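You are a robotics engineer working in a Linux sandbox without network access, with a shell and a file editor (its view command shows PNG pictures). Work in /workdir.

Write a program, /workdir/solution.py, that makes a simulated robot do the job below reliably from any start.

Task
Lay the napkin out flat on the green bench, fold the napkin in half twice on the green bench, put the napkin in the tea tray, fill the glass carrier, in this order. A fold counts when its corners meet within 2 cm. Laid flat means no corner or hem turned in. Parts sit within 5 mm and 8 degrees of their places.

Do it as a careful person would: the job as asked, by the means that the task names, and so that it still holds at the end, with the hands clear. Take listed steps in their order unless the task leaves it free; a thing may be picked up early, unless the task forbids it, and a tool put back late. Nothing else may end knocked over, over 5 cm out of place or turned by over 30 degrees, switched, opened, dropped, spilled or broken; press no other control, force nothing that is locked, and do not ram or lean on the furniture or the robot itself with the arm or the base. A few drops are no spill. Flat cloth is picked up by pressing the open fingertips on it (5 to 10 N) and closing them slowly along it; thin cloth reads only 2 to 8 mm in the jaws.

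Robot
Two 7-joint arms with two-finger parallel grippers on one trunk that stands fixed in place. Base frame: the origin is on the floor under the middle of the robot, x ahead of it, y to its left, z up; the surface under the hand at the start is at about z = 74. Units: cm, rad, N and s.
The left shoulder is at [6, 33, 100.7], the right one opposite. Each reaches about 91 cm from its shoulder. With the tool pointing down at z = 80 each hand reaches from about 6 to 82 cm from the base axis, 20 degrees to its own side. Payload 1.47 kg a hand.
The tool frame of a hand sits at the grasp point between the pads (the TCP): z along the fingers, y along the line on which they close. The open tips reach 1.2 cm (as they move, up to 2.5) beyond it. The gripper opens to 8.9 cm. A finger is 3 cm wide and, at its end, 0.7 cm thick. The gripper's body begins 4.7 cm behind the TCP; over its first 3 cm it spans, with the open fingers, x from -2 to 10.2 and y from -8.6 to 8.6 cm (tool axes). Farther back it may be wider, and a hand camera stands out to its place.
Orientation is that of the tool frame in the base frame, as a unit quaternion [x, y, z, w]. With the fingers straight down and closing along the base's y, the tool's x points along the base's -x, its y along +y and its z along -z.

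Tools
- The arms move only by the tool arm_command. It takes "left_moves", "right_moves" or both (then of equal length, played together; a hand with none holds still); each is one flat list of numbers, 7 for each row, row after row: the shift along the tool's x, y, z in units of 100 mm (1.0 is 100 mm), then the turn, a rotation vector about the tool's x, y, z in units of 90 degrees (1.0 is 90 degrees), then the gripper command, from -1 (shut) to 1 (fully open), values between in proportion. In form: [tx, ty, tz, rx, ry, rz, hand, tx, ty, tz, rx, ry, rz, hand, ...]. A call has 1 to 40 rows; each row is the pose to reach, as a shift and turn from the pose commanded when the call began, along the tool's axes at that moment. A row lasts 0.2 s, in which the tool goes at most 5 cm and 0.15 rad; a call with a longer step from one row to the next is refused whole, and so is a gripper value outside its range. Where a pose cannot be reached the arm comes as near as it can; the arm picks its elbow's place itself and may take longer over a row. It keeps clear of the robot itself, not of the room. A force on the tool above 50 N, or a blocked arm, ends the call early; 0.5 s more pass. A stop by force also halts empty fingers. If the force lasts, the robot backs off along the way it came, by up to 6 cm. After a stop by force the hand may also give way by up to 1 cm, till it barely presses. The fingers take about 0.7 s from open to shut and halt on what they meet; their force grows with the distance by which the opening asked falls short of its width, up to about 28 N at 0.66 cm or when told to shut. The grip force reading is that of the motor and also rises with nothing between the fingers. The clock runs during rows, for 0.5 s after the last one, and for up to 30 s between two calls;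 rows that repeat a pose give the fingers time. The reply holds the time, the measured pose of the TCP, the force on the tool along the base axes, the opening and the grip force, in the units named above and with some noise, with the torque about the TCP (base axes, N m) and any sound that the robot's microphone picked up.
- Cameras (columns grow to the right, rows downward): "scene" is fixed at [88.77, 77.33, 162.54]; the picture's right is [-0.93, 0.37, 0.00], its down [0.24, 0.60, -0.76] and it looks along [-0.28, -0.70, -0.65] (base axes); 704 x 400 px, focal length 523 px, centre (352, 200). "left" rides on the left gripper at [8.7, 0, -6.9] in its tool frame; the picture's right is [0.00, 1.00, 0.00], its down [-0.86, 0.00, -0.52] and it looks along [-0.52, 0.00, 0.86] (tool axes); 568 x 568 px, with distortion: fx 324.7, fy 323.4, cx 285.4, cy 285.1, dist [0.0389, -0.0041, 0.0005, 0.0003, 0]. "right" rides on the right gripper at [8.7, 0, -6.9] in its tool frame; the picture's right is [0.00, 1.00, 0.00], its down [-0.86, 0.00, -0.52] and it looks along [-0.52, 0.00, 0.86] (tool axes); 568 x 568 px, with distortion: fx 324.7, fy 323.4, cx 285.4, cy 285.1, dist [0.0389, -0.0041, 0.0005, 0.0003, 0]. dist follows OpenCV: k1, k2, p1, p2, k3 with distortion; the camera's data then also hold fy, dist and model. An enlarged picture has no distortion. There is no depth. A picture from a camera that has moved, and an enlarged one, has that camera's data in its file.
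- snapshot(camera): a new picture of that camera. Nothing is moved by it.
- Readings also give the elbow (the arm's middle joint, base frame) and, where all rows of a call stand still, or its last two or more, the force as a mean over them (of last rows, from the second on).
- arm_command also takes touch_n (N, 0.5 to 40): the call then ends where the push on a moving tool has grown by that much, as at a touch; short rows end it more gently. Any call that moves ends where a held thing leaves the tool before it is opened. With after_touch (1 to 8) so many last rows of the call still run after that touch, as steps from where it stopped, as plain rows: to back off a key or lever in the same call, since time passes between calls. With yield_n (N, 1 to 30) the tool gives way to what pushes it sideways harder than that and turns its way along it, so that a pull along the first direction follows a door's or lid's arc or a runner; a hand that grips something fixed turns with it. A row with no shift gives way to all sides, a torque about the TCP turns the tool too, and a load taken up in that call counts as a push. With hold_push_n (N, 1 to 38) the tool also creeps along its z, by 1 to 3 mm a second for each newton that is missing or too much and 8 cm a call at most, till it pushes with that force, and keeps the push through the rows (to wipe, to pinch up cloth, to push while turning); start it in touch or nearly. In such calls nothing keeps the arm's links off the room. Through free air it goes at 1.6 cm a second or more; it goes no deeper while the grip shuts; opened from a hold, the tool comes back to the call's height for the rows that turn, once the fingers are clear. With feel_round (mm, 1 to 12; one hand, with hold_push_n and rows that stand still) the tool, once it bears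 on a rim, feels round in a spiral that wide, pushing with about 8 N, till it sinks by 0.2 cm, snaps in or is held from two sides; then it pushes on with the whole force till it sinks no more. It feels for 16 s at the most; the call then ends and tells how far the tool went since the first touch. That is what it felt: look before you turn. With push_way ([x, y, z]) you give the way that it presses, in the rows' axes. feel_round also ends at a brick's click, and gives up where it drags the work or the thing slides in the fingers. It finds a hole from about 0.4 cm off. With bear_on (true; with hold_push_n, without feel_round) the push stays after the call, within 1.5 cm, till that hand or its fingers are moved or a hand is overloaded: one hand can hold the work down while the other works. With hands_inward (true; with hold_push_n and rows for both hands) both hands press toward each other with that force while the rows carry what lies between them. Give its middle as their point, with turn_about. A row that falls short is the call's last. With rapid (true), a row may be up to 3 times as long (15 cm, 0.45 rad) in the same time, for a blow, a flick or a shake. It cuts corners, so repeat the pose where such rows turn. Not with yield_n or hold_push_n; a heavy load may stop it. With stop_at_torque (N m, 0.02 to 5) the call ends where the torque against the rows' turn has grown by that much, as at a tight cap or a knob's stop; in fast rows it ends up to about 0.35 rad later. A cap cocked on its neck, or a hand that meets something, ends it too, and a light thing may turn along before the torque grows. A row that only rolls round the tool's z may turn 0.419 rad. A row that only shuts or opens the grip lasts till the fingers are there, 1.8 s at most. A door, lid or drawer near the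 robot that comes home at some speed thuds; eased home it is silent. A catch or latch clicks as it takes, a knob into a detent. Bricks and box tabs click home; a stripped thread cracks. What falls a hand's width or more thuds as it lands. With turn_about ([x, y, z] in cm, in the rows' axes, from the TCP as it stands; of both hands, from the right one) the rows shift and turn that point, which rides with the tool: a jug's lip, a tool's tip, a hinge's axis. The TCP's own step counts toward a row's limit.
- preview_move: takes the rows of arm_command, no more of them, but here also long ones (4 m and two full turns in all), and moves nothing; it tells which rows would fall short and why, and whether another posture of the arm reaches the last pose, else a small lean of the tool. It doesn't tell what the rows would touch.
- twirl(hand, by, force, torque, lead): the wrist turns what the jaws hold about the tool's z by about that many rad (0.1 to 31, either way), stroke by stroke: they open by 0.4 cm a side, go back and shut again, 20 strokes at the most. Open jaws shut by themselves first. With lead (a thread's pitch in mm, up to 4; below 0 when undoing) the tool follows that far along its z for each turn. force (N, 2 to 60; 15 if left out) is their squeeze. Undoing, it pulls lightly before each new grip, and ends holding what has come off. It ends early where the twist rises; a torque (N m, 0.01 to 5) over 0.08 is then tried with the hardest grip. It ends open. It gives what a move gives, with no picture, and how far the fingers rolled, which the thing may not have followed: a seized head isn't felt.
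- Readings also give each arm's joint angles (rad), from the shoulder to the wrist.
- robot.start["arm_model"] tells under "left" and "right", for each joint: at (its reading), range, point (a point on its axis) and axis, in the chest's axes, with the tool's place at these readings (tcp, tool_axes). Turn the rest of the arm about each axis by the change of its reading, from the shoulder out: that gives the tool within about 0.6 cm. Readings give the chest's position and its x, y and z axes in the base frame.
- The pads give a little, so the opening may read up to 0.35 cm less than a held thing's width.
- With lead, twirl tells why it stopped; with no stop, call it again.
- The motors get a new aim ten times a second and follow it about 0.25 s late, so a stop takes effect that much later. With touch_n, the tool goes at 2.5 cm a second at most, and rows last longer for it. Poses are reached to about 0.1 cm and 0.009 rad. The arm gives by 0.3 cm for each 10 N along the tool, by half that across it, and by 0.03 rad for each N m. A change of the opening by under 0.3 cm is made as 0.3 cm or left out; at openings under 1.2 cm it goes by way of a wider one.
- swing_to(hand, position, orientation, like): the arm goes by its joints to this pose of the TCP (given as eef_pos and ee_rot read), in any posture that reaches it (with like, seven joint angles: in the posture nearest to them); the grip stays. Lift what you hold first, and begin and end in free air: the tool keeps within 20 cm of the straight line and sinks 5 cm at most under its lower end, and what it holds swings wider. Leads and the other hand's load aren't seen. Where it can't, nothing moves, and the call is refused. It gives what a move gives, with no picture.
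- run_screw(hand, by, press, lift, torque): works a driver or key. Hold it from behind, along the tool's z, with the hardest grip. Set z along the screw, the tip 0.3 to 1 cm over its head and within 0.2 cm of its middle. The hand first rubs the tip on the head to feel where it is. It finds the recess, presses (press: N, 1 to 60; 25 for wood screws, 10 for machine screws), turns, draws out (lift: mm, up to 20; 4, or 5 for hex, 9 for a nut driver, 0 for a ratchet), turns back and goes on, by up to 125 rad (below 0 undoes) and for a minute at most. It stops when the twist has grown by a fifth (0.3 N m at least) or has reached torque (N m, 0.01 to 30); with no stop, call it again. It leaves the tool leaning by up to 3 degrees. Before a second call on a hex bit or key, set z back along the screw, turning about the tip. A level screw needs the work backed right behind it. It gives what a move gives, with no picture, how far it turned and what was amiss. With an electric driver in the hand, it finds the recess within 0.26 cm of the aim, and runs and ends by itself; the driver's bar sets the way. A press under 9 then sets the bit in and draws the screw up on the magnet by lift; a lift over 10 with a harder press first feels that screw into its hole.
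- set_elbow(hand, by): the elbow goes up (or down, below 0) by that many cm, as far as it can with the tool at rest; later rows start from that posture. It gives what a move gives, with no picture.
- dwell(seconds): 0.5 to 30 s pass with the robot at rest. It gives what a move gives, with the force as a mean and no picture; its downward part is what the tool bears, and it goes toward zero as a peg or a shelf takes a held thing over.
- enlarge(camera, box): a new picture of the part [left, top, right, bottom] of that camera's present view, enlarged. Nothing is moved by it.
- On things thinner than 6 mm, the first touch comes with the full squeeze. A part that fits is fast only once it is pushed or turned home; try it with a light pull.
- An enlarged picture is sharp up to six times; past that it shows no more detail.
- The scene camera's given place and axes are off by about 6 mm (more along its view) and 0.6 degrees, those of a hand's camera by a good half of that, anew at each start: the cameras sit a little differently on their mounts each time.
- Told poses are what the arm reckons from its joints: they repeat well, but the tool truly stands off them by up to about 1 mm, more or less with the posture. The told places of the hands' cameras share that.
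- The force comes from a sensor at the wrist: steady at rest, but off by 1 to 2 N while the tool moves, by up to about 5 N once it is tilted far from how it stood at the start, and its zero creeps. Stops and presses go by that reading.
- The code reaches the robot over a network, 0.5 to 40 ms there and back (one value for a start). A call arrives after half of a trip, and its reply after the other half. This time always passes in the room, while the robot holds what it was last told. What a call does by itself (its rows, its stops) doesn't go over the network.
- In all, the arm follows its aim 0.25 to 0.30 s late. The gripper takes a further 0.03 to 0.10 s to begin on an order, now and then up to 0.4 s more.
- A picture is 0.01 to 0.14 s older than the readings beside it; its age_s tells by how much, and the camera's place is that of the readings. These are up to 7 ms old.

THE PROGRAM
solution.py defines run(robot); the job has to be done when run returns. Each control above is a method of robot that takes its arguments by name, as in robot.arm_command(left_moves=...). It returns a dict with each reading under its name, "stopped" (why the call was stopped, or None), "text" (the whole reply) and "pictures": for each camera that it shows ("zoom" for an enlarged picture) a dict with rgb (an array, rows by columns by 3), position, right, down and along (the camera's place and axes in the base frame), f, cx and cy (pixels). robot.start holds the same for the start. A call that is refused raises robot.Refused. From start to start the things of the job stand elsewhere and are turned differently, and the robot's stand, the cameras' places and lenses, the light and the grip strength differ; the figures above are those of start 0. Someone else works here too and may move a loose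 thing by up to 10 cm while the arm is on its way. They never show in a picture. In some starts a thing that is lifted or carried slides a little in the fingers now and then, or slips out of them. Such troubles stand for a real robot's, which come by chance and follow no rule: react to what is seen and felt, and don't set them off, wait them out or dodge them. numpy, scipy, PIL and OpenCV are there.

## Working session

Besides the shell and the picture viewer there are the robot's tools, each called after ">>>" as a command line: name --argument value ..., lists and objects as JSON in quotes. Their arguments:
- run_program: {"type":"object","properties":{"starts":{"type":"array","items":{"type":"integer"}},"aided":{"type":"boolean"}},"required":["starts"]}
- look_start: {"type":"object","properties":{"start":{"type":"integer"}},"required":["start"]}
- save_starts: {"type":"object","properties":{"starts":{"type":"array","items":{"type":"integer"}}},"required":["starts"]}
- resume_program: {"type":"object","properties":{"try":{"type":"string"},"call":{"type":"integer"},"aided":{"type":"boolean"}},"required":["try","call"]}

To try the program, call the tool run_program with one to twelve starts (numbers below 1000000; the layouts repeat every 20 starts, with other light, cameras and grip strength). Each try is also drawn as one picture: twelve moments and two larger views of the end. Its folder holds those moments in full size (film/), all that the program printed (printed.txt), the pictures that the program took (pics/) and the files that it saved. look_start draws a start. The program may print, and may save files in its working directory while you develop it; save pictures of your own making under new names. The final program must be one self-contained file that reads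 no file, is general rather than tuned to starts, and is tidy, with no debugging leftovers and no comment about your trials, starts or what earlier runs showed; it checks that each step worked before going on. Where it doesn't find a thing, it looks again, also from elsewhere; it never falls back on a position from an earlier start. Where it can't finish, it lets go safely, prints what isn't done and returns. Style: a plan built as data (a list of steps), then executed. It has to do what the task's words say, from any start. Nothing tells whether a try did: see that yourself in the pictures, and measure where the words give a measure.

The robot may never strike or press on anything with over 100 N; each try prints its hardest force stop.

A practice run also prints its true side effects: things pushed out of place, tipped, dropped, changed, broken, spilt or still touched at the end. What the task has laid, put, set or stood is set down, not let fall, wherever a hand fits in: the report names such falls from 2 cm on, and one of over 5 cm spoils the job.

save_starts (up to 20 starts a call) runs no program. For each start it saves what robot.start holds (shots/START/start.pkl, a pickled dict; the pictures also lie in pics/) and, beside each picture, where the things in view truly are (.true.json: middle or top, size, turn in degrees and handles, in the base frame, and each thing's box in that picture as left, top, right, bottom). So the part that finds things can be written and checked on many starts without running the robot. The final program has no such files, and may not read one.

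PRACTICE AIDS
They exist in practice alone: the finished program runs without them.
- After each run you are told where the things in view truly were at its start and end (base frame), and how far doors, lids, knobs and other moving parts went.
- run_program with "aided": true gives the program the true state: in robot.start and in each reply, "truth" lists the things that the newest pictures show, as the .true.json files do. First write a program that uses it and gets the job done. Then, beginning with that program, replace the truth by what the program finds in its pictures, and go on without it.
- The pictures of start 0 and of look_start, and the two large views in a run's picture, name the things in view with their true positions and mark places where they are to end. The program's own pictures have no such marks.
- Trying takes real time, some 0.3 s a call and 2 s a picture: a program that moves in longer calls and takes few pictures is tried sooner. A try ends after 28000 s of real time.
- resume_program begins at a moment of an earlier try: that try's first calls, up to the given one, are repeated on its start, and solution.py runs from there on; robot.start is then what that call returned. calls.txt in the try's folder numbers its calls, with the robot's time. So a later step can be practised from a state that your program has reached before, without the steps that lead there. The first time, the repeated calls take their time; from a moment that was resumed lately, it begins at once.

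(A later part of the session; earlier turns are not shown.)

```bash
cd /workdir && cat parts/p3_cloth.py
```

```text
# ---------------------------------------------------------------- the napkin in a picture
@dataclass(eq=False)
class Tip:
    """A place on the napkin's outline where a hand could pinch it."""
    xy: np.ndarray
    hems: tuple             # headings of the outline from there, the anticlockwise one first
    cramped: tuple = (0, 0)  # for each hem, how far the outline strays from it where a pinch would be
    match: float = 0.0      # how well the checks there fit a corner of the napkin
    stripes: tuple = (0, 0)  # for each hem of that corner, 1 if it carries a stripe
    missing: float = None   # at a spread napkin's corner, how far the cloth stays short of it

    @property
    def is_corner(self):
        return self.match > 0.78

    @property
    def doubt(self):
        """0 for a clean corner of the napkin, more for one that is rumpled or turned in."""
        return min(4.0, 15 * max(0.0, 0.93 - self.match)) + 2 * max(0.0, (self.missing or 0.0) - 0.5)

    @property
    def opening(self):
        return (self.hems[1] - self.hems[0]) % 360

    @property
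    def outward(self):
        return self.hems[0] + self.opening / 2 + 180


@dataclass
class Weave:
    """Tells where the points of a spread layer of the napkin lie."""
    fit: RBFInterpolator
    middle: np.ndarray
    rows: tuple             # how many stripes there are each way
    crossings: int          # how many of their crossings were found

    def at(self, points):
        """The places of points, given in cm along the stripes from the middle, ahead and to the left."""
        return self.fit(self.middle + np.reshape(points, (-1, 2))).reshape(np.shape(points))


class Cloth:
    """The napkin as one map shows it: its mask, outline and tips."""

    def __init__(self, chart, front=0.0):
        self.chart = chart
        warm = (chart.blur(chart.pale, 0.08) > 0.065) & (chart.blur(chart.red - chart.blue, 0.08) > 0.04)
        red = chart.blur(chart.red, 0.15)
        dots = (red > 0.34) & (red - chart.blur(red, 1.0) > 0.08) & (chart.light > -1.2) & chart.seen
        mask = warm & (chart.light > -1.1) & chart.seen & (chart.grid[..., 0] > front)
        mask = ndimage.binary_opening(mask & (chart.distance(dots) < 4.0), iterations=2)
        self.mask = largest_patch(mask, dots)
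        self.area = self.mask.sum() * chart.cell ** 2
        self.found = self.area > 25 and dots[self.mask].mean() > 0.02
        if self.found:
            self.centre = chart.grid[self.mask].mean(0)
            self.outline = chart.outline(self.mask)
            fingers = (chart.light < -0.9) & (chart.blur(chart.blue - chart.red, 0.2) < 0.25)
            hidden = np.pad(~chart.seen[1:-1, 1:-1], 1, constant_values=True)
            hidden |= ndimage.binary_opening(fingers & ~self.mask, iterations=round(0.6 / chart.cell))
            self.whole = chart.distance(hidden)[self.mask].min() > 0.4

    def tips(self):
        """The pointed places of the outline."""
        line = self.outline
        ahead, behind = np.roll(line, -16, 0) - line, np.roll(line, 16, 0) - line
        angle = (heading(behind) - heading(ahead)) % 360
        sharpest = angle == ndimage.minimum_filter1d(angle, 21, mode="wrap")
        return [self.tip(index) for index in np.flatnonzero(sharpest & (angle < 140))]

    def edges(self):
        """Places all along the outline."""
        return [self.plain_tip(index) for index in range(0, len(self.outline), 30)]

    def corners(self):
        """Where the hems of a spread-out napkin meet or would meet, anticlockwise from near left."""
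        line, tips, corners = self.outline, self.tips(), []
        box = cv2.boxPoints(cv2.minAreaRect(line.astype(np.float32)))
        for way in sorted(heading(box - box.mean(0)), key=lambda way: (way - 90) % 360):
            index = (line @ unit(way)).argmax()
            arms = [line[(index + side * np.arange(45, 125)) % len(line)] for side in (1, -1)]
            ways = np.array([arm[40:].mean(0) - arm[:40].mean(0) for arm in arms])
            point = crossing(arms[0].mean(0), ways[0], arms[1].mean(0), ways[1])
            tip = min(tips, key=lambda tip: norm(tip.xy - point) - 2 * tip.match, default=None)
            missing = max(0.0, (point - line[index]) @ unit(way))
            if tip is None or (not tip.is_corner and missing > 1.0) or norm(tip.xy - point) > 3:
                tip = self.plain_tip(norm(line - point).argmin())
            if tip.match < 0.85 and missing < 1.6:
                tip = replace(tip, xy=point, cramped=(0, 0))
            hems = tip.hems if tip.match > 0.9 else tuple(heading(ways))
            corners.append(replace(tip, hems=hems, missing=missing))
        return corners

    @cached_property
    def weave(self):
        """The checks of the top layer, followed outward from the middle; None if they are not regular."""
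        red = self.chart.blur(self.chart.red, 0.3)
        peaks = self.mask & (red == ndimage.maximum_filter(red, round(2.2 / self.chart.cell))) & (red > 0.3)
        dots = cKDTree(self.chart.grid[peaks])
        if dots.n < 16:
            return None
        steps = CHECK * np.mgrid[-6:7, -6:7].reshape(2, -1).T
        places = dots.data[dots.query(self.centre)[1]] + steps @ unit(self.frame(0)[1] + np.array([0, 90]))
        for ring in (1, 2, 3, 4, 5, 6, 6, 6):
            gap, index = dots.query(places)
            near = (gap < 1.1) & (np.abs(steps).max(1) < (ring + 0.5) * CHECK)
            if near.sum() < 7:
                return None
            fit = RBFInterpolator(steps[near], dots.data[index[near]], smoothing=5)
            places = fit(steps)
        low, high = steps[near].min(0), steps[near].max(0)
        middles = square((low + high) / 2, 0, (CHECK - STRIPE) / 2)     # one of two opposite hems is striped
        return Weave(fit, middles[norm(fit(middles) - self.centre).argmin()],
                     tuple(np.rint((high - low) / CHECK + 1)), near.sum())

    def frame(self, way):
        """The middle, the turn (near to way) and the two sizes of the napkin, taken as a rectangle."""
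        turn = way + wrap(cv2.minAreaRect(self.outline.astype(np.float32))[2] - way, 90)
        axes = unit(turn + np.array([0, 90]))
        low, high = np.percentile(self.outline @ axes.T, (9, 91), axis=0)
        return (low + high) / 2 @ axes, turn, high - low

    def ends_of_side(self, way):
        """The two ends of that side of the napkin which faces a way, the right one first."""
        middle, turn, size = self.frame(way)
        axes, ends = unit(turn + np.array([0, 90])), []
        for side in (-1, 1):
            local = (self.outline - middle) @ axes.T * (1, side)
            short = size / 2 - local
            ahead, aside = (np.median(local[(np.abs(short[:, 1 - k] - 3.5) < 2) & (local[:, k] > 0), k]) for k in (0, 1))
            ends.append(middle + (ahead, side * aside) @ axes)
        return np.array(ends)

    def depth(self, point, way):
        """How far the outline lies from a point within it, going one way."""
        local = (self.outline - point) @ unit(way + np.array([0, 90])).T
        return np.median(local[(local[:, 0] > 0) & (np.abs(local[:, 1]) < 4), 0])

    def stray(self):
        """How far corners and hems lie from where the weave of a spread-out napkin puts them."""
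        weave = self.weave if self.area > 0.95 * NAPKIN ** 2 else None
        if weave is None or weave.rows != (10, 10) or weave.crossings < 95:
            return np.inf
        corners = square(0, 0, NAPKIN / 2)
        stray = cKDTree(self.outline).query(weave.at(np.linspace(corners, np.roll(corners, 1, 0), 30)))[0]
        trace("   weave", weave.crossings, "area", self.area / NAPKIN ** 2, "corners", stray[0], "hems", stray[3:-3].max(0))  # DBG
        return stray.max()

    def plain_tip(self, index):
        """The tip at an outline point, with the ways that the outline takes from there."""
        line = self.outline
        arms = [line[(index + way * np.arange(4, 64)) % len(line)] - line[index] for way in (1, -1)]
        hems = [heading(arm[20:40].mean(0) - arm[:15].mean(0)) for arm in arms]
        return Tip(line[index], tuple(hems), tuple(np.abs(arm @ unit(hem + 90)).mean()
                                                    for arm, hem in zip(arms, hems)))

    def tip(self, index):
        """Fit the checks beside an outline point to each kind of corner that the napkin has."""
        line = self.outline
        arms = [line[(index + way * np.arange(4, 24)) % len(line)] for way in (1, -1)]
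        ways = np.array([arm[10:].mean(0) - arm[:10].mean(0) for arm in arms])
        ways /= norm(ways)[:, None]
        tip = self.plain_tip(index)
        if not 45 < (heading(ways[1]) - heading(ways[0])) % 360 < 130:
            return tip
        point = crossing(arms[0].mean(0), ways[0], arms[1].mean(0), ways[1])
        if norm(point - tip.xy) < 0.6:
            tip.xy = point
        steps = np.arange(0.2, 3.9, 0.2)
        u, v = (axis.ravel() for axis in np.meshgrid(steps, steps))
        u, v = u[u + v < 6.0], v[u + v < 6.0]
        sides = [np.array([scale * unit(heading(way) + turn) for scale in (0.78, 0.9, 1.0, 1.08)
                           for turn in (-8, 0, 8)]) for way in ways]
        points = (tip.xy + u[:, None] * sides[0][:, None, None]
                  + v[:, None] * sides[1][None, :, None]).reshape(-1, len(u), 2)
        tone = np.interp(self.chart.sample(self.chart.red, points), (0.15, 0.31, 0.6), (0, 1, 2))
        tone -= tone.mean(1, keepdims=True)
        for first, second in itertools.product((0, 1), repeat=2):
            pattern = stripe_share(u, first) + stripe_share(v, second)
            pattern -= pattern.mean()
            match = (tone @ pattern / (norm(tone) * norm(pattern) + 1e-9)).max()
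            if match > tip.match:
                tip.match, tip.stripes = match, (second, first)
        return tip


def stripe_share(distance, hem_is_striped):
    """1 on a stripe and 0 between stripes, at a distance from a hem."""
    middle = STRIPE / 2 if hem_is_striped else CHECK - STRIPE / 2
    return np.clip((STRIPE / 2 - np.abs(wrap(distance - middle, CHECK))) / 0.3 + 0.5, 0, 1)
```

```bash
cd /workdir && cat parts/p4_things.py parts/p6_bench.py
```

```text
# ---------------------------------------------------------------- tray, glasses and carrier in a picture
def edge_points(chart, mask, beside):
    """Points on the edge of a mask, only where it borders on the mask `beside`."""
    edge = mask & ~ndimage.binary_erosion(mask) | ~mask & ndimage.binary_dilation(mask)
    return chart.grid[edge & (chart.distance(beside) < 0.35) & (chart.distance(~chart.seen) > 0.5)]


def bare_bench(chart):
    return ((chart.blur(chart.pale, 0.1) < 0.05) & (chart.blur(chart.blue, 0.1) < 0.12)
            & (chart.light > -0.9) & chart.seen)


def fit_outline(distance, points, guesses):
    """The pose (x, y, turn) that puts most points on an outline, and which points these are."""
    guess = min(guesses, key=lambda pose: np.minimum(np.abs(distance(pose, points[::5])), 1).sum())
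    for slack in (0.4, 0.08):
        guess = optimize.least_squares(distance, guess, args=(points,), loss="cauchy",
                                       f_scale=slack, x_scale=(1, 1, 8), max_nfev=30).x
    return np.array([*guess[:2], wrap(guess[2], 90)]), np.abs(distance(guess, points)) < 0.2


def find_tray(view, near, half=40.0):
    """The tray's pose (x, y, turn), or None."""
    def blue_patch(chart):
        mask = (chart.blur(chart.blue - chart.red, 0.1) > 0.36) & chart.seen
        mask = ndimage.binary_opening(mask, iterations=2)
        return largest_patch(mask, mask)

    def distance(pose, points):
        foot, scale = chart.lifted(pose[:2], BENCH)
        rim = square_distance(points, pose[:2], pose[2], TRAY_HALF - TRAY_ROUND)
        base = square_distance(points, foot, pose[2], (TRAY_BASE - TRAY_ROUND) * scale)
        return np.minimum(rim, base) - TRAY_ROUND

    chart = Map(view, near, half, TRAY_RIM, cell=0.25)
    mask = blue_patch(chart)
    if mask.sum() * chart.cell ** 2 < 150:
        return None
    chart = Map(view, chart.grid[mask].mean(0), 24, TRAY_RIM)
    mask = blue_patch(chart)
    points = edge_points(chart, mask, bare_bench(chart))
    if len(points) < 900:
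        return None
    centre, _, turn = cv2.minAreaRect(chart.grid[mask].astype(np.float32))
    pose, fitting = fit_outline(distance, points, [np.array([*centre, turn])])
    return pose if fitting.mean() > 0.6 else None


def find_glasses(view, near, half=25.0):
    """The places of the glasses that stand on the bench, the clearest first."""
    chart = Map(view, near, half, GLASS_RIM)
    pale = chart.blur(chart.pale, 0.1)
    solid = ((chart.blur(pale, 0.15) > 0.082) | (chart.blur(chart.blue, 0.15) > 0.15)
             | (chart.light < -0.9) | ~chart.seen)
    clear = chart.distance(solid) > 0.35
    radius = norm(np.stack(np.mgrid[-34:35, -34:35], -1)) * chart.cell - GLASS_RADIUS
    inside, outside = ((np.abs(radius - side) < 0.2).astype(np.float32) for side in (-0.25, 0.25))
    response = cv2.filter2D(np.clip(pale, -0.03, 0.05), -1,
                            inside / inside.sum() - outside / outside.sum())
    peaks = (response == ndimage.maximum_filter(response, 21)) & (response > 0.005)
    shifts = np.stack(np.mgrid[-6:7, -6:7], -1).reshape(-1, 2)
    found = []
    for centre in chart.grid[peaks & (chart.blur(solid, 1.3) < 0.4)]:
        ways = unit(np.arange(0, 360, 5))
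        ways = ways[chart.sample(clear, centre + (GLASS_RADIUS + 0.3) * ways) > 0.5]
        if len(ways) < 36:
            continue
        for step in (0.07, 0.015):      # the mouth is paler than the bench round it
            centres = centre + step * shifts
            inner, outer = (chart.sample(pale, centres[:, None] + (GLASS_RADIUS + side) * ways)
                            for side in (-0.15, 0.15))
            contrast = np.tanh((inner - outer) / 0.03).mean(1)
            centre = centres[contrast.argmax()]
        if contrast.max() > 0.38:
            found.append((contrast.max(), centre))
        find_glasses.scores.append((contrast.max(), centre))  # DBG
    glasses = []
    for _, centre in sorted(found, key=lambda entry: -entry[0]):
        if all(norm(centre - other) > 1.8 * GLASS_RADIUS for other in glasses):
            glasses.append(centre)
    return glasses
find_glasses.scores = []  # DBG


def ring_places(carrier):
    return carrier[:2] + RING_OFFSET * unit(carrier[2] + np.array([45.0, 135.0, 225.0, 315.0]))


def find_carrier(view, near, half=25.0):
    """The carrier's pose (x, y, turn), or None."""
    def steel_in(chart, least):
        tint = chart.blur(chart.red - chart.blue, 0.15)
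        return ((chart.blur(chart.pale, 0.05) > least) & (np.abs(tint) < 0.15)
                & (chart.light > -1.0) & chart.seen)

    def distance(pose, points):
        places = ring_places(pose)
        rings, scale = chart.lifted(places, RING_HEIGHT)
        to_rings = np.abs(norm(points[:, None] - rings) - RING_RADIUS * scale) - WIRE * scale
        to_floors = norm(points[:, None] - places) - FLOOR_RADIUS
        return np.minimum(to_rings, to_floors).min(1)

    chart = Map(view, near, half, cell=0.2)
    steel = steel_in(chart, 0.08) & (chart.blur(chart.red, 0.5) < 0.175)
    lump = chart.blur(steel, 3.5) - chart.blur(~bare_bench(chart) & chart.seen, 9.0)
    if lump.max() < 0.2:
        return None
    centre = chart.grid[np.unravel_index(lump.argmax(), lump.shape)]
    chart = Map(view, centre, 15, BENCH + 0.2, cell=0.08)
    points = edge_points(chart, steel_in(chart, 0.06), bare_bench(chart))
    points = points[norm(points - centre) < 11.5]
    if len(points) < 400:
        return None
    guesses = [np.array([*(centre + shift), turn]) for turn in range(0, 90, 10)
               for shift in itertools.product(np.arange(-3, 3.1, 0.75), repeat=2)]
    pose, fitting = fit_outline(distance, points, guesses)
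    mouths, scale = chart.lifted(ring_places(pose), GLASS_RIM)
    on_glass = norm(points[:, None] - mouths).min(1) < (GLASS_RADIUS + 0.4) * scale
    find_carrier.last = (chart, points, fitting.mean(), fitting[fitting | ~on_glass].mean())  # DBG
    return pose if fitting.mean() > 0.42 and fitting[fitting | ~on_glass].mean() > 0.7 else None


def borne_out(poses):
    """Sightings of a thing, with None for those that differ from the newest; None if that stands alone."""
    newest = next((pose for pose in reversed(poses) if pose is not None), None)
    poses = [pose if pose is not None and norm(pose[:2] - newest[:2]) < 2.5 else None for pose in poses]
    return poses if sum(pose is not None for pose in poses) > 1 else None


def landmarks(view, tray, carrier):
    """Points of the tray, the carrier and the glasses that a view shows."""
    points = [at_height(glass, GLASS_RIM) for glass in find_glasses(view, view.place[:2], 35)]
    if carrier is not None:
        points += list(at_height(ring_places(carrier), (BENCH + RING_HEIGHT) / 2))
    if tray is not None:
        points += list(at_height(square(tray[:2], tray[2], TRAY_HALF), TRAY_RIM))
    return np.reshape(points, (-1, 3))


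def calibrate(sightings):
    """The errors of both hand cameras that make sightings (hand, view, landmarks) agree."""
    points = np.vstack([marks for _, _, marks in sightings])
    same = ((norm(points[:, None] - points) < 2.8) & (points[:, None, 2] == points[:, 2])).astype(float)
    same /= same.sum(1, keepdims=True)

    def disagreement(errors):
        mounts = dict(zip(HANDS, errors.reshape(2, 6)))
        places = []
        for hand, view, marks in sightings:
            true = View(view.picture, mounts[hand])
            rays = (marks - view.place) @ view.axes.T @ true.axes
            places.append(true.place + rays * (marks[:, 2:] - true.place[2]) / rays[:, 2:])
        places = np.vstack(places)[:, :2]
        return np.r_[(places - same @ places).ravel() / 0.06, errors / 0.4]

    errors = optimize.least_squares(disagreement, np.zeros(12), loss="soft_l1", f_scale=1.5).x
    calibrate.rms = 0.06 * np.sqrt(np.mean(disagreement(errors)[:-12] ** 2))  # DBG
    return dict(zip(HANDS, errors.reshape(2, 6)))


# ---------------------------------------------------------------- what stands where
class Bench:
    """Finds the things on the bench and remembers where they were last seen."""

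    def __init__(self, arms):
        self.arms = arms
        self.napkin = self.tray = self.carrier = None
        self.glasses = []           # those that stand on the bench
        self.filled = set()         # the rings of the carrier that hold one
        self.front = 0.0            # x of the bench's front edge
        self.strays = []            # where the last view seemed to show a thing out of place
        self.known = False          # whether all this is up to date

    def posts(self, without=None):
        """Everything that a hand must keep clear of, as upright cylinders."""
        posts = [(*glass, GLASS_RADIUS, GLASS_RIM) for glass in self.glasses if glass is not without]
        posts += [(*ring, FLOOR_RADIUS, RING_HEIGHT + WIRE) for ring in ring_places(self.carrier)]
        posts += [(*ring_places(self.carrier)[ring], GLASS_RADIUS, GLASS_RIM + SEAT) for ring in self.filled]
        posts.append((*self.carrier[:2], 1.5, HANDLE_TOP - 0.3))
        corners = square(self.tray[:2], self.tray[2], TRAY_HALF - 0.4)
        for a, b in zip(corners, np.roll(corners, 1, 0)):
            posts += [(*point, 0.55, TRAY_RIM) for point in np.linspace(a, b, 26)[1:-1]]
        return np.array(posts)

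    def surface(self, xy):
        """The height of what lies under a place."""
        return TRAY_FLOOR if square_distance(xy, self.tray[:2], self.tray[2], TRAY_HALF) < 0 else BENCH

    def view_pose(self, hand, centre, height, yaw):
        """The pose, if any, that has the camera this high over a place and the fingers beside it."""
        for tilt in (16, 22, 10, 4):
            pose = Pose(0, 0, 0, yaw, *(-tilt * unit(yaw)))
            eye = at_height(centre + 0.01 * height * (tilt - 16) * unit(yaw), BENCH + height)
            pose = Pose(*(eye - pose.axes @ CAMERA), yaw, *pose.lean)
            if within_reach(hand, pose):
                return pose
        return None

    def view(self, hand, centre, height, yaws):
        """Look down on a place, from the first of the yaws that the arm reaches, else from nearer."""
        arms, other = self.arms, HANDS[hand == "left"]
        if not arms.holds(other) and norm(arms.pose(other).xy - centre) < 28:
            arms.park(other)
        for back, yaw in itertools.product(range(0, 30, 3), yaws):
            pose = self.view_pose(hand, centre - back * unit(bearing(hand, centre)), height, yaw)
            if pose is None or arms.holds(other) and gap_between({hand: pose, other: arms.pose(other)}) < 6:
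                continue
            if arms.travel({hand: pose.but(grip=0.0) if arms.holds(hand) else pose}):
                return arms.look(hand)
        raise Failure("no view of the bench could be reached")

    def handy_yaws(self, hand, yaws=(90, 180, 270)):
        return sorted(yaws, key=lambda yaw: abs(yaw - self.arms.pose(hand).yaw))

    def survey(self):
        """Find everything from several sides, and from that the errors of the hands' cameras."""
        scene = View(self.arms.robot.start["pictures"]["scene"])
        middle = np.array([50.0, -15.0])
        cloth = Cloth(Map(scene, middle, 45, BENCH + 2, cell=0.25))
        self.napkin = cloth.centre if cloth.found else middle
        tray, carrier = find_tray(scene, middle, 70), find_carrier(scene, middle, 45)
        tray = self.napkin - (0, 30) if tray is None else tray[:2]
        carrier = self.napkin + (0, 30) if carrier is None else carrier[:2]
        trace("scene", self.napkin, tray, carrier)  # DBG
        self.arms.aside["right"] = tray[1] - 4
        beside = np.array([(self.front_in(scene, self.napkin) + carrier[0]) / 2, carrier[1]])
        tour = [("left", beside, 36, 45), ("left", carrier, 24, 150), ("left", beside, 36, 260)]
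        turns = self.handy_yaws("right", (70, 270))
        tour += [("right", tray, 42, turns[0]), ("right", (tray + self.napkin) / 2, 30, 180),
                 ("right", self.napkin + (0, 6), 45, turns[1])]
        search = [("left", np.array([x, y]), 45, 180) for x, y in ((33, 15), (33, 0), (58, 20), (58, 0))]
        search += [("right", np.array([x, y]), 45, 180) for x, y in ((45, -55), (58, -35), (45, -15))]
        views = []
        for count, (hand, centre, height, yaw) in enumerate(tour + search, 1):
            views.append((hand, self.view(hand, centre, height, [yaw, 180])))
            if count >= len(tour) and self.take_stock(views):
                self.known = True
                return
        raise Failure("the tray, the carrier or the glasses were not found")

    def take_stock(self, views):
        """Calibrate the cameras on these views and note what they show. True if nothing is missing."""
        trays, carriers = ([find(view, view.place[:2], 35) for _, view in views] for find in (find_tray, find_carrier))
        trays, carriers = borne_out(trays), borne_out(carriers)
        if trays is None or carriers is None:
            return False
        self.arms.mounts = calibrate([(hand, view, landmarks(view, tray, carrier))
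                                      for (hand, view), tray, carrier in zip(views, trays, carriers)])
        views = [View(view.picture, self.arms.mounts[hand]) for hand, view in views]
        trays, carriers = ([pose for view, rough in zip(views, roughs) if rough is not None
                            and (pose := find(view, rough[:2], 25)) is not None]
                           for find, roughs in ((find_tray, trays), (find_carrier, carriers)))
        if not trays or not carriers:
            return False
        self.tray = trays[0]
        self.note_carrier(carriers[0])
        seen = np.reshape([glass for view in views for glass in find_glasses(view, view.place[:2], 35)
                           if norm(glass - ring_places(self.carrier)).min() > 4.5], (-1, 2))
        self.glasses = []
        for glass in seen:
            same = seen[norm(seen - glass) < 1]
            if len(same) > 1 and all(norm(glass - known) > 4 for known in self.glasses):
                self.glasses.append(same.mean(0))
        self.front = min(self.front_in(view, view.place[:2]) for view in views)
        trace("stock", self.arms.mounts, "rms %.3f" % calibrate.rms, self.tray, self.carrier, self.glasses, self.front)  # DBG
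        return len(self.glasses) + len(self.filled) >= 4

    def front_in(self, view, near):
        """The least x at which a view shows the green bench."""
        chart = Map(view, near, 40, cell=0.5)
        green = ndimage.binary_opening(bare_bench(chart), iterations=2)
        return chart.grid[largest_patch(green, green)][:, 0].min(initial=near[0])

    def note_carrier(self, pose):
        """Note the carrier's pose, with its rings numbered as before. Returns whether it has stayed put."""
        old = pose if self.carrier is None else self.carrier
        self.carrier = np.array([*pose[:2], old[2] + wrap(pose[2] - old[2], 90)])
        return norm(ring_places(self.carrier) - ring_places(old)).max() < 2

    def shows_stray(self, view):
        """Follow the tray in a view. Returns whether it seems to show a glass or the carrier in a new place."""
        near = view.place[:2]
        tray, carrier = find_tray(view, near), find_carrier(view, near, 35)
        if tray is not None and norm(tray[:2] - self.tray[:2]) > 0.6:
            trace("   tray now", tray, self.tray)  # DBG
            self.tray = tray
        known, before = np.vstack([*self.glasses, ring_places(self.carrier)]), self.strays
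        # Seen aslant, the foot of a glass can pass for its mouth.
        self.strays = [glass for glass in find_glasses(view, near, 35)
                       if 1.5 + 0.2 * norm(glass - near) < norm(glass - known).min() < 12]
        if carrier is not None and 1.5 < norm(carrier[:2] - self.carrier[:2]) < 15:
            self.strays.append(carrier[:2])
        if self.strays: trace("   strays", self.strays, near)  # DBG
        if any(norm(place - other) < 1.5 for place in self.strays for other in before):
            raise Moved("a glass or the carrier has been moved")
        return bool(self.strays)

    def see_napkin(self, hand="right", whole=True, height=45.0, z=BENCH + 0.2):
        """The napkin as seen from above, whole if it can be."""
        best = None
        for attempt, shift in enumerate([(0, 0), (0, 0), (8, 0), (-8, 0), (0, -20), (0, 20)]):
            order = np.roll(self.handy_yaws(hand), -attempt)
            view = self.view(hand, self.napkin + shift, height + 3 * min(attempt, 2), order)
            if self.shows_stray(view) and attempt == 0:
                continue
            cloth = Cloth(Map(view, view.place[:2], 40, z, cell=0.2))
            if cloth.found:
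                self.napkin = (cloth.outline.min(0) + cloth.outline.max(0)) / 2
                cloth = Cloth(Map(view, self.napkin, 28, z), self.front + 1.5)
                trace_cloth(cloth)  # DBG
                if cloth.found and (cloth.whole or not whole):
                    return cloth
                if cloth.found and best is not None:
                    return max(best, cloth, key=lambda seen: seen.area)
                best = cloth if cloth.found else None
        raise Failure("the napkin was not found")

    def see_both_ways(self, height=42.0, z=BENCH + 0.2):
        """The napkin from above with the hand turned two opposite ways, so that the camera's errors cancel."""
        views = [self.view("right", self.napkin, height, [yaw]) for yaw in self.handy_yaws("right", (90, 270))]
        cloths = [Cloth(Map(view, self.napkin, 26, z), self.front + 1.5) for view in views]
        if not all(cloth.found for cloth in cloths):
            raise Failure("the napkin is no longer where it lay")
        for cloth in cloths: trace_cloth(cloth, "both")  # DBG
        return cloths

    def free_spot(self):
        """The centre and turn at which the flat napkin has most room and is well in reach."""
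        posts = self.posts()
        nearest = max(32.0, self.front + 3.0) + NAPKIN / 2
        margins = posts[:, 2] + 0.8 * (posts[:, 3] > TRAY_RIM)

        def merit(spot):
            room = (square_distance(posts[:, :2], spot[:2], spot[2], NAPKIN / 2) - margins).min()
            return min(room, 2 + 0.2 * (room - 2)) - 0.1 * (spot[0] - nearest) - 0.04 * abs(spot[2])

        spots = itertools.product(nearest + np.arange(0, 4, 1.5),
                                  np.arange(self.tray[1] + 24, self.tray[1] + 48, 0.25), range(-10, 11, 2))
        spot = max(map(np.array, spots), key=merit)
        return spot[:2], spot[2]
```

```bash
cd /workdir && cat parts/p5_arms.py
```

```text
# ---------------------------------------------------------------- poses of a hand
@dataclass(frozen=True)
class Pose:
    """A hand's pose. The jaws close across yaw; lean is the way the fingers point off the vertical."""
    x: float
    y: float
    z: float
    yaw: float = 90.0
    lean_x: float = 0.0
    lean_y: float = 0.0
    grip: float = OPEN

    @property
    def xy(self):
        return np.array([self.x, self.y])

    @property
    def place(self):
        return np.array([self.x, self.y, self.z])

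    @property
    def lean(self):
        return np.array([self.lean_x, self.lean_y])

    @cached_property
    def axes(self):
        tilt = cv2.Rodrigues(np.radians([self.lean_y, -self.lean_x, 0.0]))[0]
        cos, sin = unit(self.yaw)
        return tilt @ np.array([[-cos, -sin, 0], [-sin, cos, 0], [0, 0, -1]])

    @property
    def tip(self):
        """The point between the fingertips."""
        return self.place + tip_length(self.grip) * self.axes[:, 2]

    @property
    def numbers(self):
        return np.array([self.x, self.y, self.z, self.yaw, self.lean_x, self.lean_y, self.grip])

    def but(self, xy=None, lean=None, **changes):
        if xy is not None:
            changes.update(x=xy[0], y=xy[1])
        if lean is not None:
            changes.update(lean_x=lean[0], lean_y=lean[1])
        return replace(self, **changes)

    def raised(self, height):
        return self.but(z=self.z + height)

    def over(self, height, surface=BENCH):
        """The same pose with the lowest point of the fingertips that high over a surface."""
        down = np.abs(self.axes[2])
        return self.but(z=surface + height + down @ [1.0, self.grip / 2 + 0.5, tip_length(self.grip)])

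    def tip_at(self, xy):
        """The same pose with the point between the fingertips over xy."""
        return self.but(xy=xy - tip_length(self.grip) * self.axes[:2, 2])


def tip_length(grip):
    """How far the fingertips reach beyond the TCP."""
    return np.interp(grip, (0, 2, 4.5, 6, 7.5, OPEN), (2.55, 2.55, 2.4, 2.15, 1.75, 1.2))


def wrist_of(hand, pose):
    along = pose.axes[:, 2]
    flange = pose.place - 24.7 * along
    across = SHOULDER[hand] - flange
    across = across - (across @ along) * along
    return flange + 7.6 * across / norm(across)


def bearing(hand, xy):
    return heading(xy - SHOULDER[hand][:2])


def elbow_of(hand, wrist):
    """The place of the elbow when it stands straight up between shoulder and wrist."""
    span = norm(wrist - SHOULDER[hand])
    way = (wrist - SHOULDER[hand]) / span
    up = np.array([0, 0, 1.0]) - way[2] * way
    along = np.clip((span ** 2 + 29.8 ** 2 - 35.1 ** 2) / (2 * span), -29.8, 29.8)
    return SHOULDER[hand] + along * way + math.sqrt(29.8 ** 2 - along ** 2) * up / norm(up)


def within_reach(hand, pose):
    """Whether the arm takes this pose: wrist bent, last joint inside its range, camera off the bench."""
    wrist = wrist_of(hand, pose)
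    forearm = wrist - elbow_of(hand, wrist)
    return (14 < norm(wrist - SHOULDER[hand]) < 62.7 and forearm @ pose.axes[:, 2] < 0.9 * norm(forearm)
            and norm((wrist - SHOULDER[hand])[:2]) > 10 and norm(pose.xy - SHOULDER[hand][:2]) > 24
            and 22 < pose.yaw - bearing(hand, pose.xy) < 338
            and pose.z + pose.axes[2] @ (10.9, 0, -6.3) > BENCH + 1.8)


def leant_to_reach(hand, pose):
    """The pose with as much outward lean added as the arm needs to reach it."""
    for extra in range(0, 60, 2):
        leant = pose.but(lean=pose.lean + extra * unit(bearing(hand, pose.xy)))
        if norm(wrist_of(hand, leant) - SHOULDER[hand]) < 61.5 or norm(leant.lean) > 52:
            break
    return leant


def tips_pose(hand, xy, height, yaw, grip=0.0, lean=(0, 0)):
    """The pose that has the fingertips this high over xy, leaning outward if the reach asks for it."""
    for extra in range(0, 60, 2):
        pose = Pose(0, 0, 0, yaw, *(lean + extra * unit(bearing(hand, xy))), grip).over(height).tip_at(xy)
        if norm(wrist_of(hand, pose) - SHOULDER[hand]) < 61.5 or norm(pose.lean) > 52:
            break
    return pose


def hand_points(pose):
    """Points that fill the shape of the fingers, the gripper and its camera."""
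    half, tip = pose.grip / 2, tip_length(pose.grip)
    flare = 5.0 + 0.8 * half
    boxes = [((-2.3, 2.3), (-flare, flare), (-8, -4.4)), ((-3.7, 3.7), (-5.2, 5.2), (-15, -8)),
             ((-5.6, -3.7), (-2.5, 2.5), (-12, -7.7)), ((7.4, 10.9), (-1.5, 1.5), (-10, -6.3)),
             ((3.7, 9), (0, 0), (-12, -12))]
    for side in (-1, 1):
        boxes += [((-1.5, 1.5), (side * half, side * (half + 0.7)), (tip - 0.8, tip)),
                  ((-1.5, 1.5), (side * half, side * (half + 1.4)), (-1.5, tip - 0.8)),
                  ((-1.8, 1.8), (side * half, side * (half + 3.0)), (-4.4, -2.5))]
    points = [np.stack(np.meshgrid(*[np.linspace(a, b, 1 + math.ceil(abs(b - a) / 1.6)) for a, b in box]), -1)
              for box in boxes]
    return pose.place + np.vstack([box.reshape(-1, 3) for box in points]) @ pose.axes.T


def arm_points(hand, pose):
    """Points along the middle of the wrist and the forearm, with the elbow up."""
    wrist = wrist_of(hand, pose)
    stem = pose.place - np.arange(16, 29, 3)[:, None] * pose.axes[:, 2]
    return np.vstack([stem, np.linspace(wrist, elbow_of(hand, wrist), 12)])


def gap_between(poses):
    """The least distance between the two arms."""
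    parts = [[(hand_points(poses[hand]), 0.3), (arm_points(hand, poses[hand]), 5.0)] for hand in HANDS]
    return min(cKDTree(a).query(b)[0].min() - ra - rb for (a, ra), (b, rb) in itertools.product(*parts))


def leant_apart(poses):
    """Poses with the wrists leant to their own sides, as far as is needed to keep the arms apart."""
    for extra in range(0, 36, 4):
        leant = {hand: leant_to_reach(hand, pose.but(lean_y=pose.lean_y - extra * SIDE[hand]))
                 for hand, pose in poses.items()}
        if len(poses) < 2 or gap_between(leant) > 6:
            break
    return leant


def clearance(pose, posts):
    """The least distance of a hand from upright cylinders, given as rows (x, y, radius, top)."""
    points = hand_points(pose)[:, None]
    beside, above = norm(points[..., :2] - posts[:, :2]) - posts[:, 2], points[..., 2] - posts[:, 3]
    outside = np.hypot(np.maximum(beside, 0), np.maximum(above, 0))
    return (outside + np.minimum(np.maximum(beside, above), 0)).min(initial=99.0)


# ---------------------------------------------------------------- moving the arms
class Arms:
    """Moves both arms through poses and keeps their newest readings."""

    def __init__(self, robot):
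        self.robot, self.reading = robot, robot.start
        self.grip = {hand: self.width(hand) if robot.start[hand + "_gripper_force"] < 8 else 0.0
                     for hand in HANDS}
        self.mounts = {hand: np.zeros(6) for hand in HANDS}
        self.aside = {"left": 36.0, "right": -45.0}     # y at which an idle hand waits

    def width(self, hand):
        return self.reading[hand + "_gripper_width"]

    def holds(self, hand):
        """Whether a hand is shut on something."""
        return self.grip[hand] == 0 and self.width(hand) > 0.07

    def force(self, hand):
        return np.array(self.reading[hand + "_wrist_force"])

    def pose(self, hand):
        place = np.array(self.reading[hand + "_eef_pos"], float)
        axes = Rotation.from_quat(self.reading[hand + "_ee_rot"]).as_matrix()
        lean = axes[:2, 2] / np.sinc(np.arccos(np.clip(-axes[2, 2], -1, 1)) / np.pi) * 180 / np.pi
        yaw = -heading((Pose(0, 0, 0, 0, *lean).axes.T @ axes)[:2, 0])
        roll = np.degrees(self.reading[hand + "_joint angles"][6]) * SIDE[hand]
        rough = bearing(hand, place[:2]) + 180 + roll
        return Pose(*place, rough + wrap(yaw - rough), *lean, self.grip[hand])

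    def look(self, hand):
        return View(self.robot.snapshot(camera=hand)["pictures"][hand], self.mounts[hand])

    def move(self, *stops, step=4.5, fast=False, **options):
        """Go through stops, each a dict of poses by hand, with "step" for its own cm per row.

        Returns why the move was stopped, or None.
        """
        now = {hand: self.pose(hand).numbers for hand in HANDS if any(hand in stop for stop in stops)}
        rows = []
        for stop in stops:
            goal = {hand: stop[hand].numbers if hand in stop else now[hand] for hand in now}
            count = stop.get("rows", 1)
            for hand in now:
                change = goal[hand] - now[hand]
                count = max(count, math.ceil(norm(change[:3]) / stop.get("step", 9.0 if fast else step)),
                            math.ceil(norm(change[3:6]) / (20 if fast else 7.5)))
            rows += [{hand: Pose(*(now[hand] + (goal[hand] - now[hand]) * (k + 1) / count)) for hand in now}
                     for k in range(count)]
            now = goal
        while rows:
            count = 1
            while count < min(len(rows), 40) and all(
                    np.abs(pose.numbers - rows[0][hand].numbers)[3:6].sum() < 150
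                    for hand, pose in rows[count].items()):
                count += 1
            part, rows = rows[:count], rows[count:]
            moves = {hand + "_moves": [number for row in part for number in self.row(hand, row[hand])]
                     for hand in now}
            try:
                self.reading = self.robot.arm_command(**moves, **options, **({"rapid": True} if fast else {}))
            except self.robot.Refused as refusal:
                trace("refused", refusal)  # DBG
                return str(refusal)
            trace_move(self, part[-1])  # DBG
            self.grip.update({hand: pose.grip for hand, pose in part[-1].items()})
            if self.reading["stopped"]:
                return self.reading["stopped"]
            if "out of reach" in self.reading["text"]:
                return "out of reach"
        return None

    def row(self, hand, goal):
        """A pose as a row of arm_command."""
        now = self.pose(hand)
        turn = Rotation.from_matrix(now.axes.T @ goal.axes).as_rotvec()
        numbers = [*((goal.place - now.place) @ now.axes / 10), *(turn / (np.pi / 2)),
                   np.clip(2 * goal.grip / OPEN - 1, -1, 1)]
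        return [float(number) for number in numbers]

    def arrived(self, poses, slack=0.5):
        return all(norm(self.pose(hand).place - pose.place) < slack
                   and norm((self.pose(hand).numbers - pose.numbers)[3:6]) < 4 for hand, pose in poses.items())

    def untwist(self, hand):
        """Swing an arm whose joints have drifted back to the posture with the elbow straight up."""
        joints = self.reading[hand + "_joint angles"]
        if self.holds(hand) or abs(joints[2]) < 0.7 and abs(joints[4]) < 1.4 and joints[5] > 0:
            return
        pose, side = self.pose(hand), SIDE[hand]
        way = bearing(hand, pose.xy)
        pose = pose.but(z=max(pose.z, CLEAR + 4), yaw=np.clip(pose.yaw, way + 40, way + 320))
        pose = leant_to_reach(hand, pose)
        like = np.radians([-side * way, 0, 0, 120, 0, 70, side * (pose.yaw - way - 180)])
        try:
            self.reading = self.robot.swing_to(hand=hand, position=pose.place.tolist(), like=like.tolist(),
                                               orientation=Rotation.from_matrix(pose.axes).as_quat().tolist())
            trace_move(self, {hand: pose})  # DBG
        except self.robot.Refused as refusal:
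            trace("refused swing", refusal)  # DBG
            return

    def least_gap(self, *stops):
        """The least distance between the arms on the way through stops."""
        now, gaps = {hand: self.pose(hand) for hand in HANDS}, []
        for stop in stops:
            goal = {**now, **stop}
            gaps += [gap_between({hand: Pose(*between(now[hand].numbers, goal[hand].numbers, share))
                                  for hand in HANDS}) for share in np.linspace(0, 1, 7)[1:]]
            now = goal
        return min(gaps)

    def route(self, poses):
        """Stops that lead to poses and keep the arms apart, by a bow to the side if need be; or None."""
        now = {hand: self.pose(hand) for hand in HANDS}
        need = min(5.0, gap_between(now), max(1.5, gap_between({**now, **poses}))) - 0.5
        for bow in (0, 8, 16):
            wide = [{hand: leant_to_reach(hand, ends[hand].but(y=ends[hand].y + bow * SIDE[hand]))
                     for hand in poses} for ends in (now, poses)]
            stops = wide * bool(bow) + [poses]
            if self.least_gap(*stops) > need:
                return stops
        trace("   no route", self.least_gap(poses), need)  # DBG
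        return None

    def withdraw(self):
        """Raise both hands, after drawing the left one out from under the right arm if it is there."""
        left, right = (self.pose(hand) for hand in HANDS)

        def stops(aside):
            drawn = {"left": left.but(y=left.y + aside, z=left.z + aside / 4), "right": right.raised(aside / 2)}
            return drawn, {hand: leant_to_reach(hand, pose.but(z=CLEAR)) for hand, pose in drawn.items()}

        self.move(*max(map(stops, (0, 8, 16, 24)), key=lambda way: min(4.0, self.least_gap(*way))), step=4.0)

    def park(self, hand):
        """Take a hand to the side, out of the other hand's way."""
        pose = Pose(38, self.aside[hand], CLEAR + 8, np.clip(self.pose(hand).yaw, 60, 270), grip=self.grip[hand])
        if norm(self.pose(hand).place - pose.place) > 2:
            self.travel({hand: pose}, make_way=False)

    def travel(self, poses, make_way=True):
        """Take hands to poses, over everything on the bench. Returns whether they got there."""
        high = poses
        if any(pose.z < CLEAR for pose in poses.values()):
            high = leant_apart({hand: pose.but(z=max(pose.z, CLEAR)) for hand, pose in poses.items()})
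        for _ in range(2):
            low = {hand: self.pose(hand) for hand in poses if self.pose(hand).z < CLEAR - 0.5}
            if low:
                self.move(leant_apart({hand: pose.but(z=CLEAR) for hand, pose in low.items()}), fast=True)
            for hand in HANDS:
                if make_way and hand not in poses and not self.holds(hand) and self.least_gap(high, poses) < 12:
                    self.park(hand)
            for hand in poses:
                self.untwist(hand)
            stops = self.route(high)
            if stops is None:
                return False
            if high != poses:
                stops += [high, {**poses, "step": 5.0}]
            if self.move(*stops, fast=True) is None and self.arrived(poses):
                return True
        return False
```

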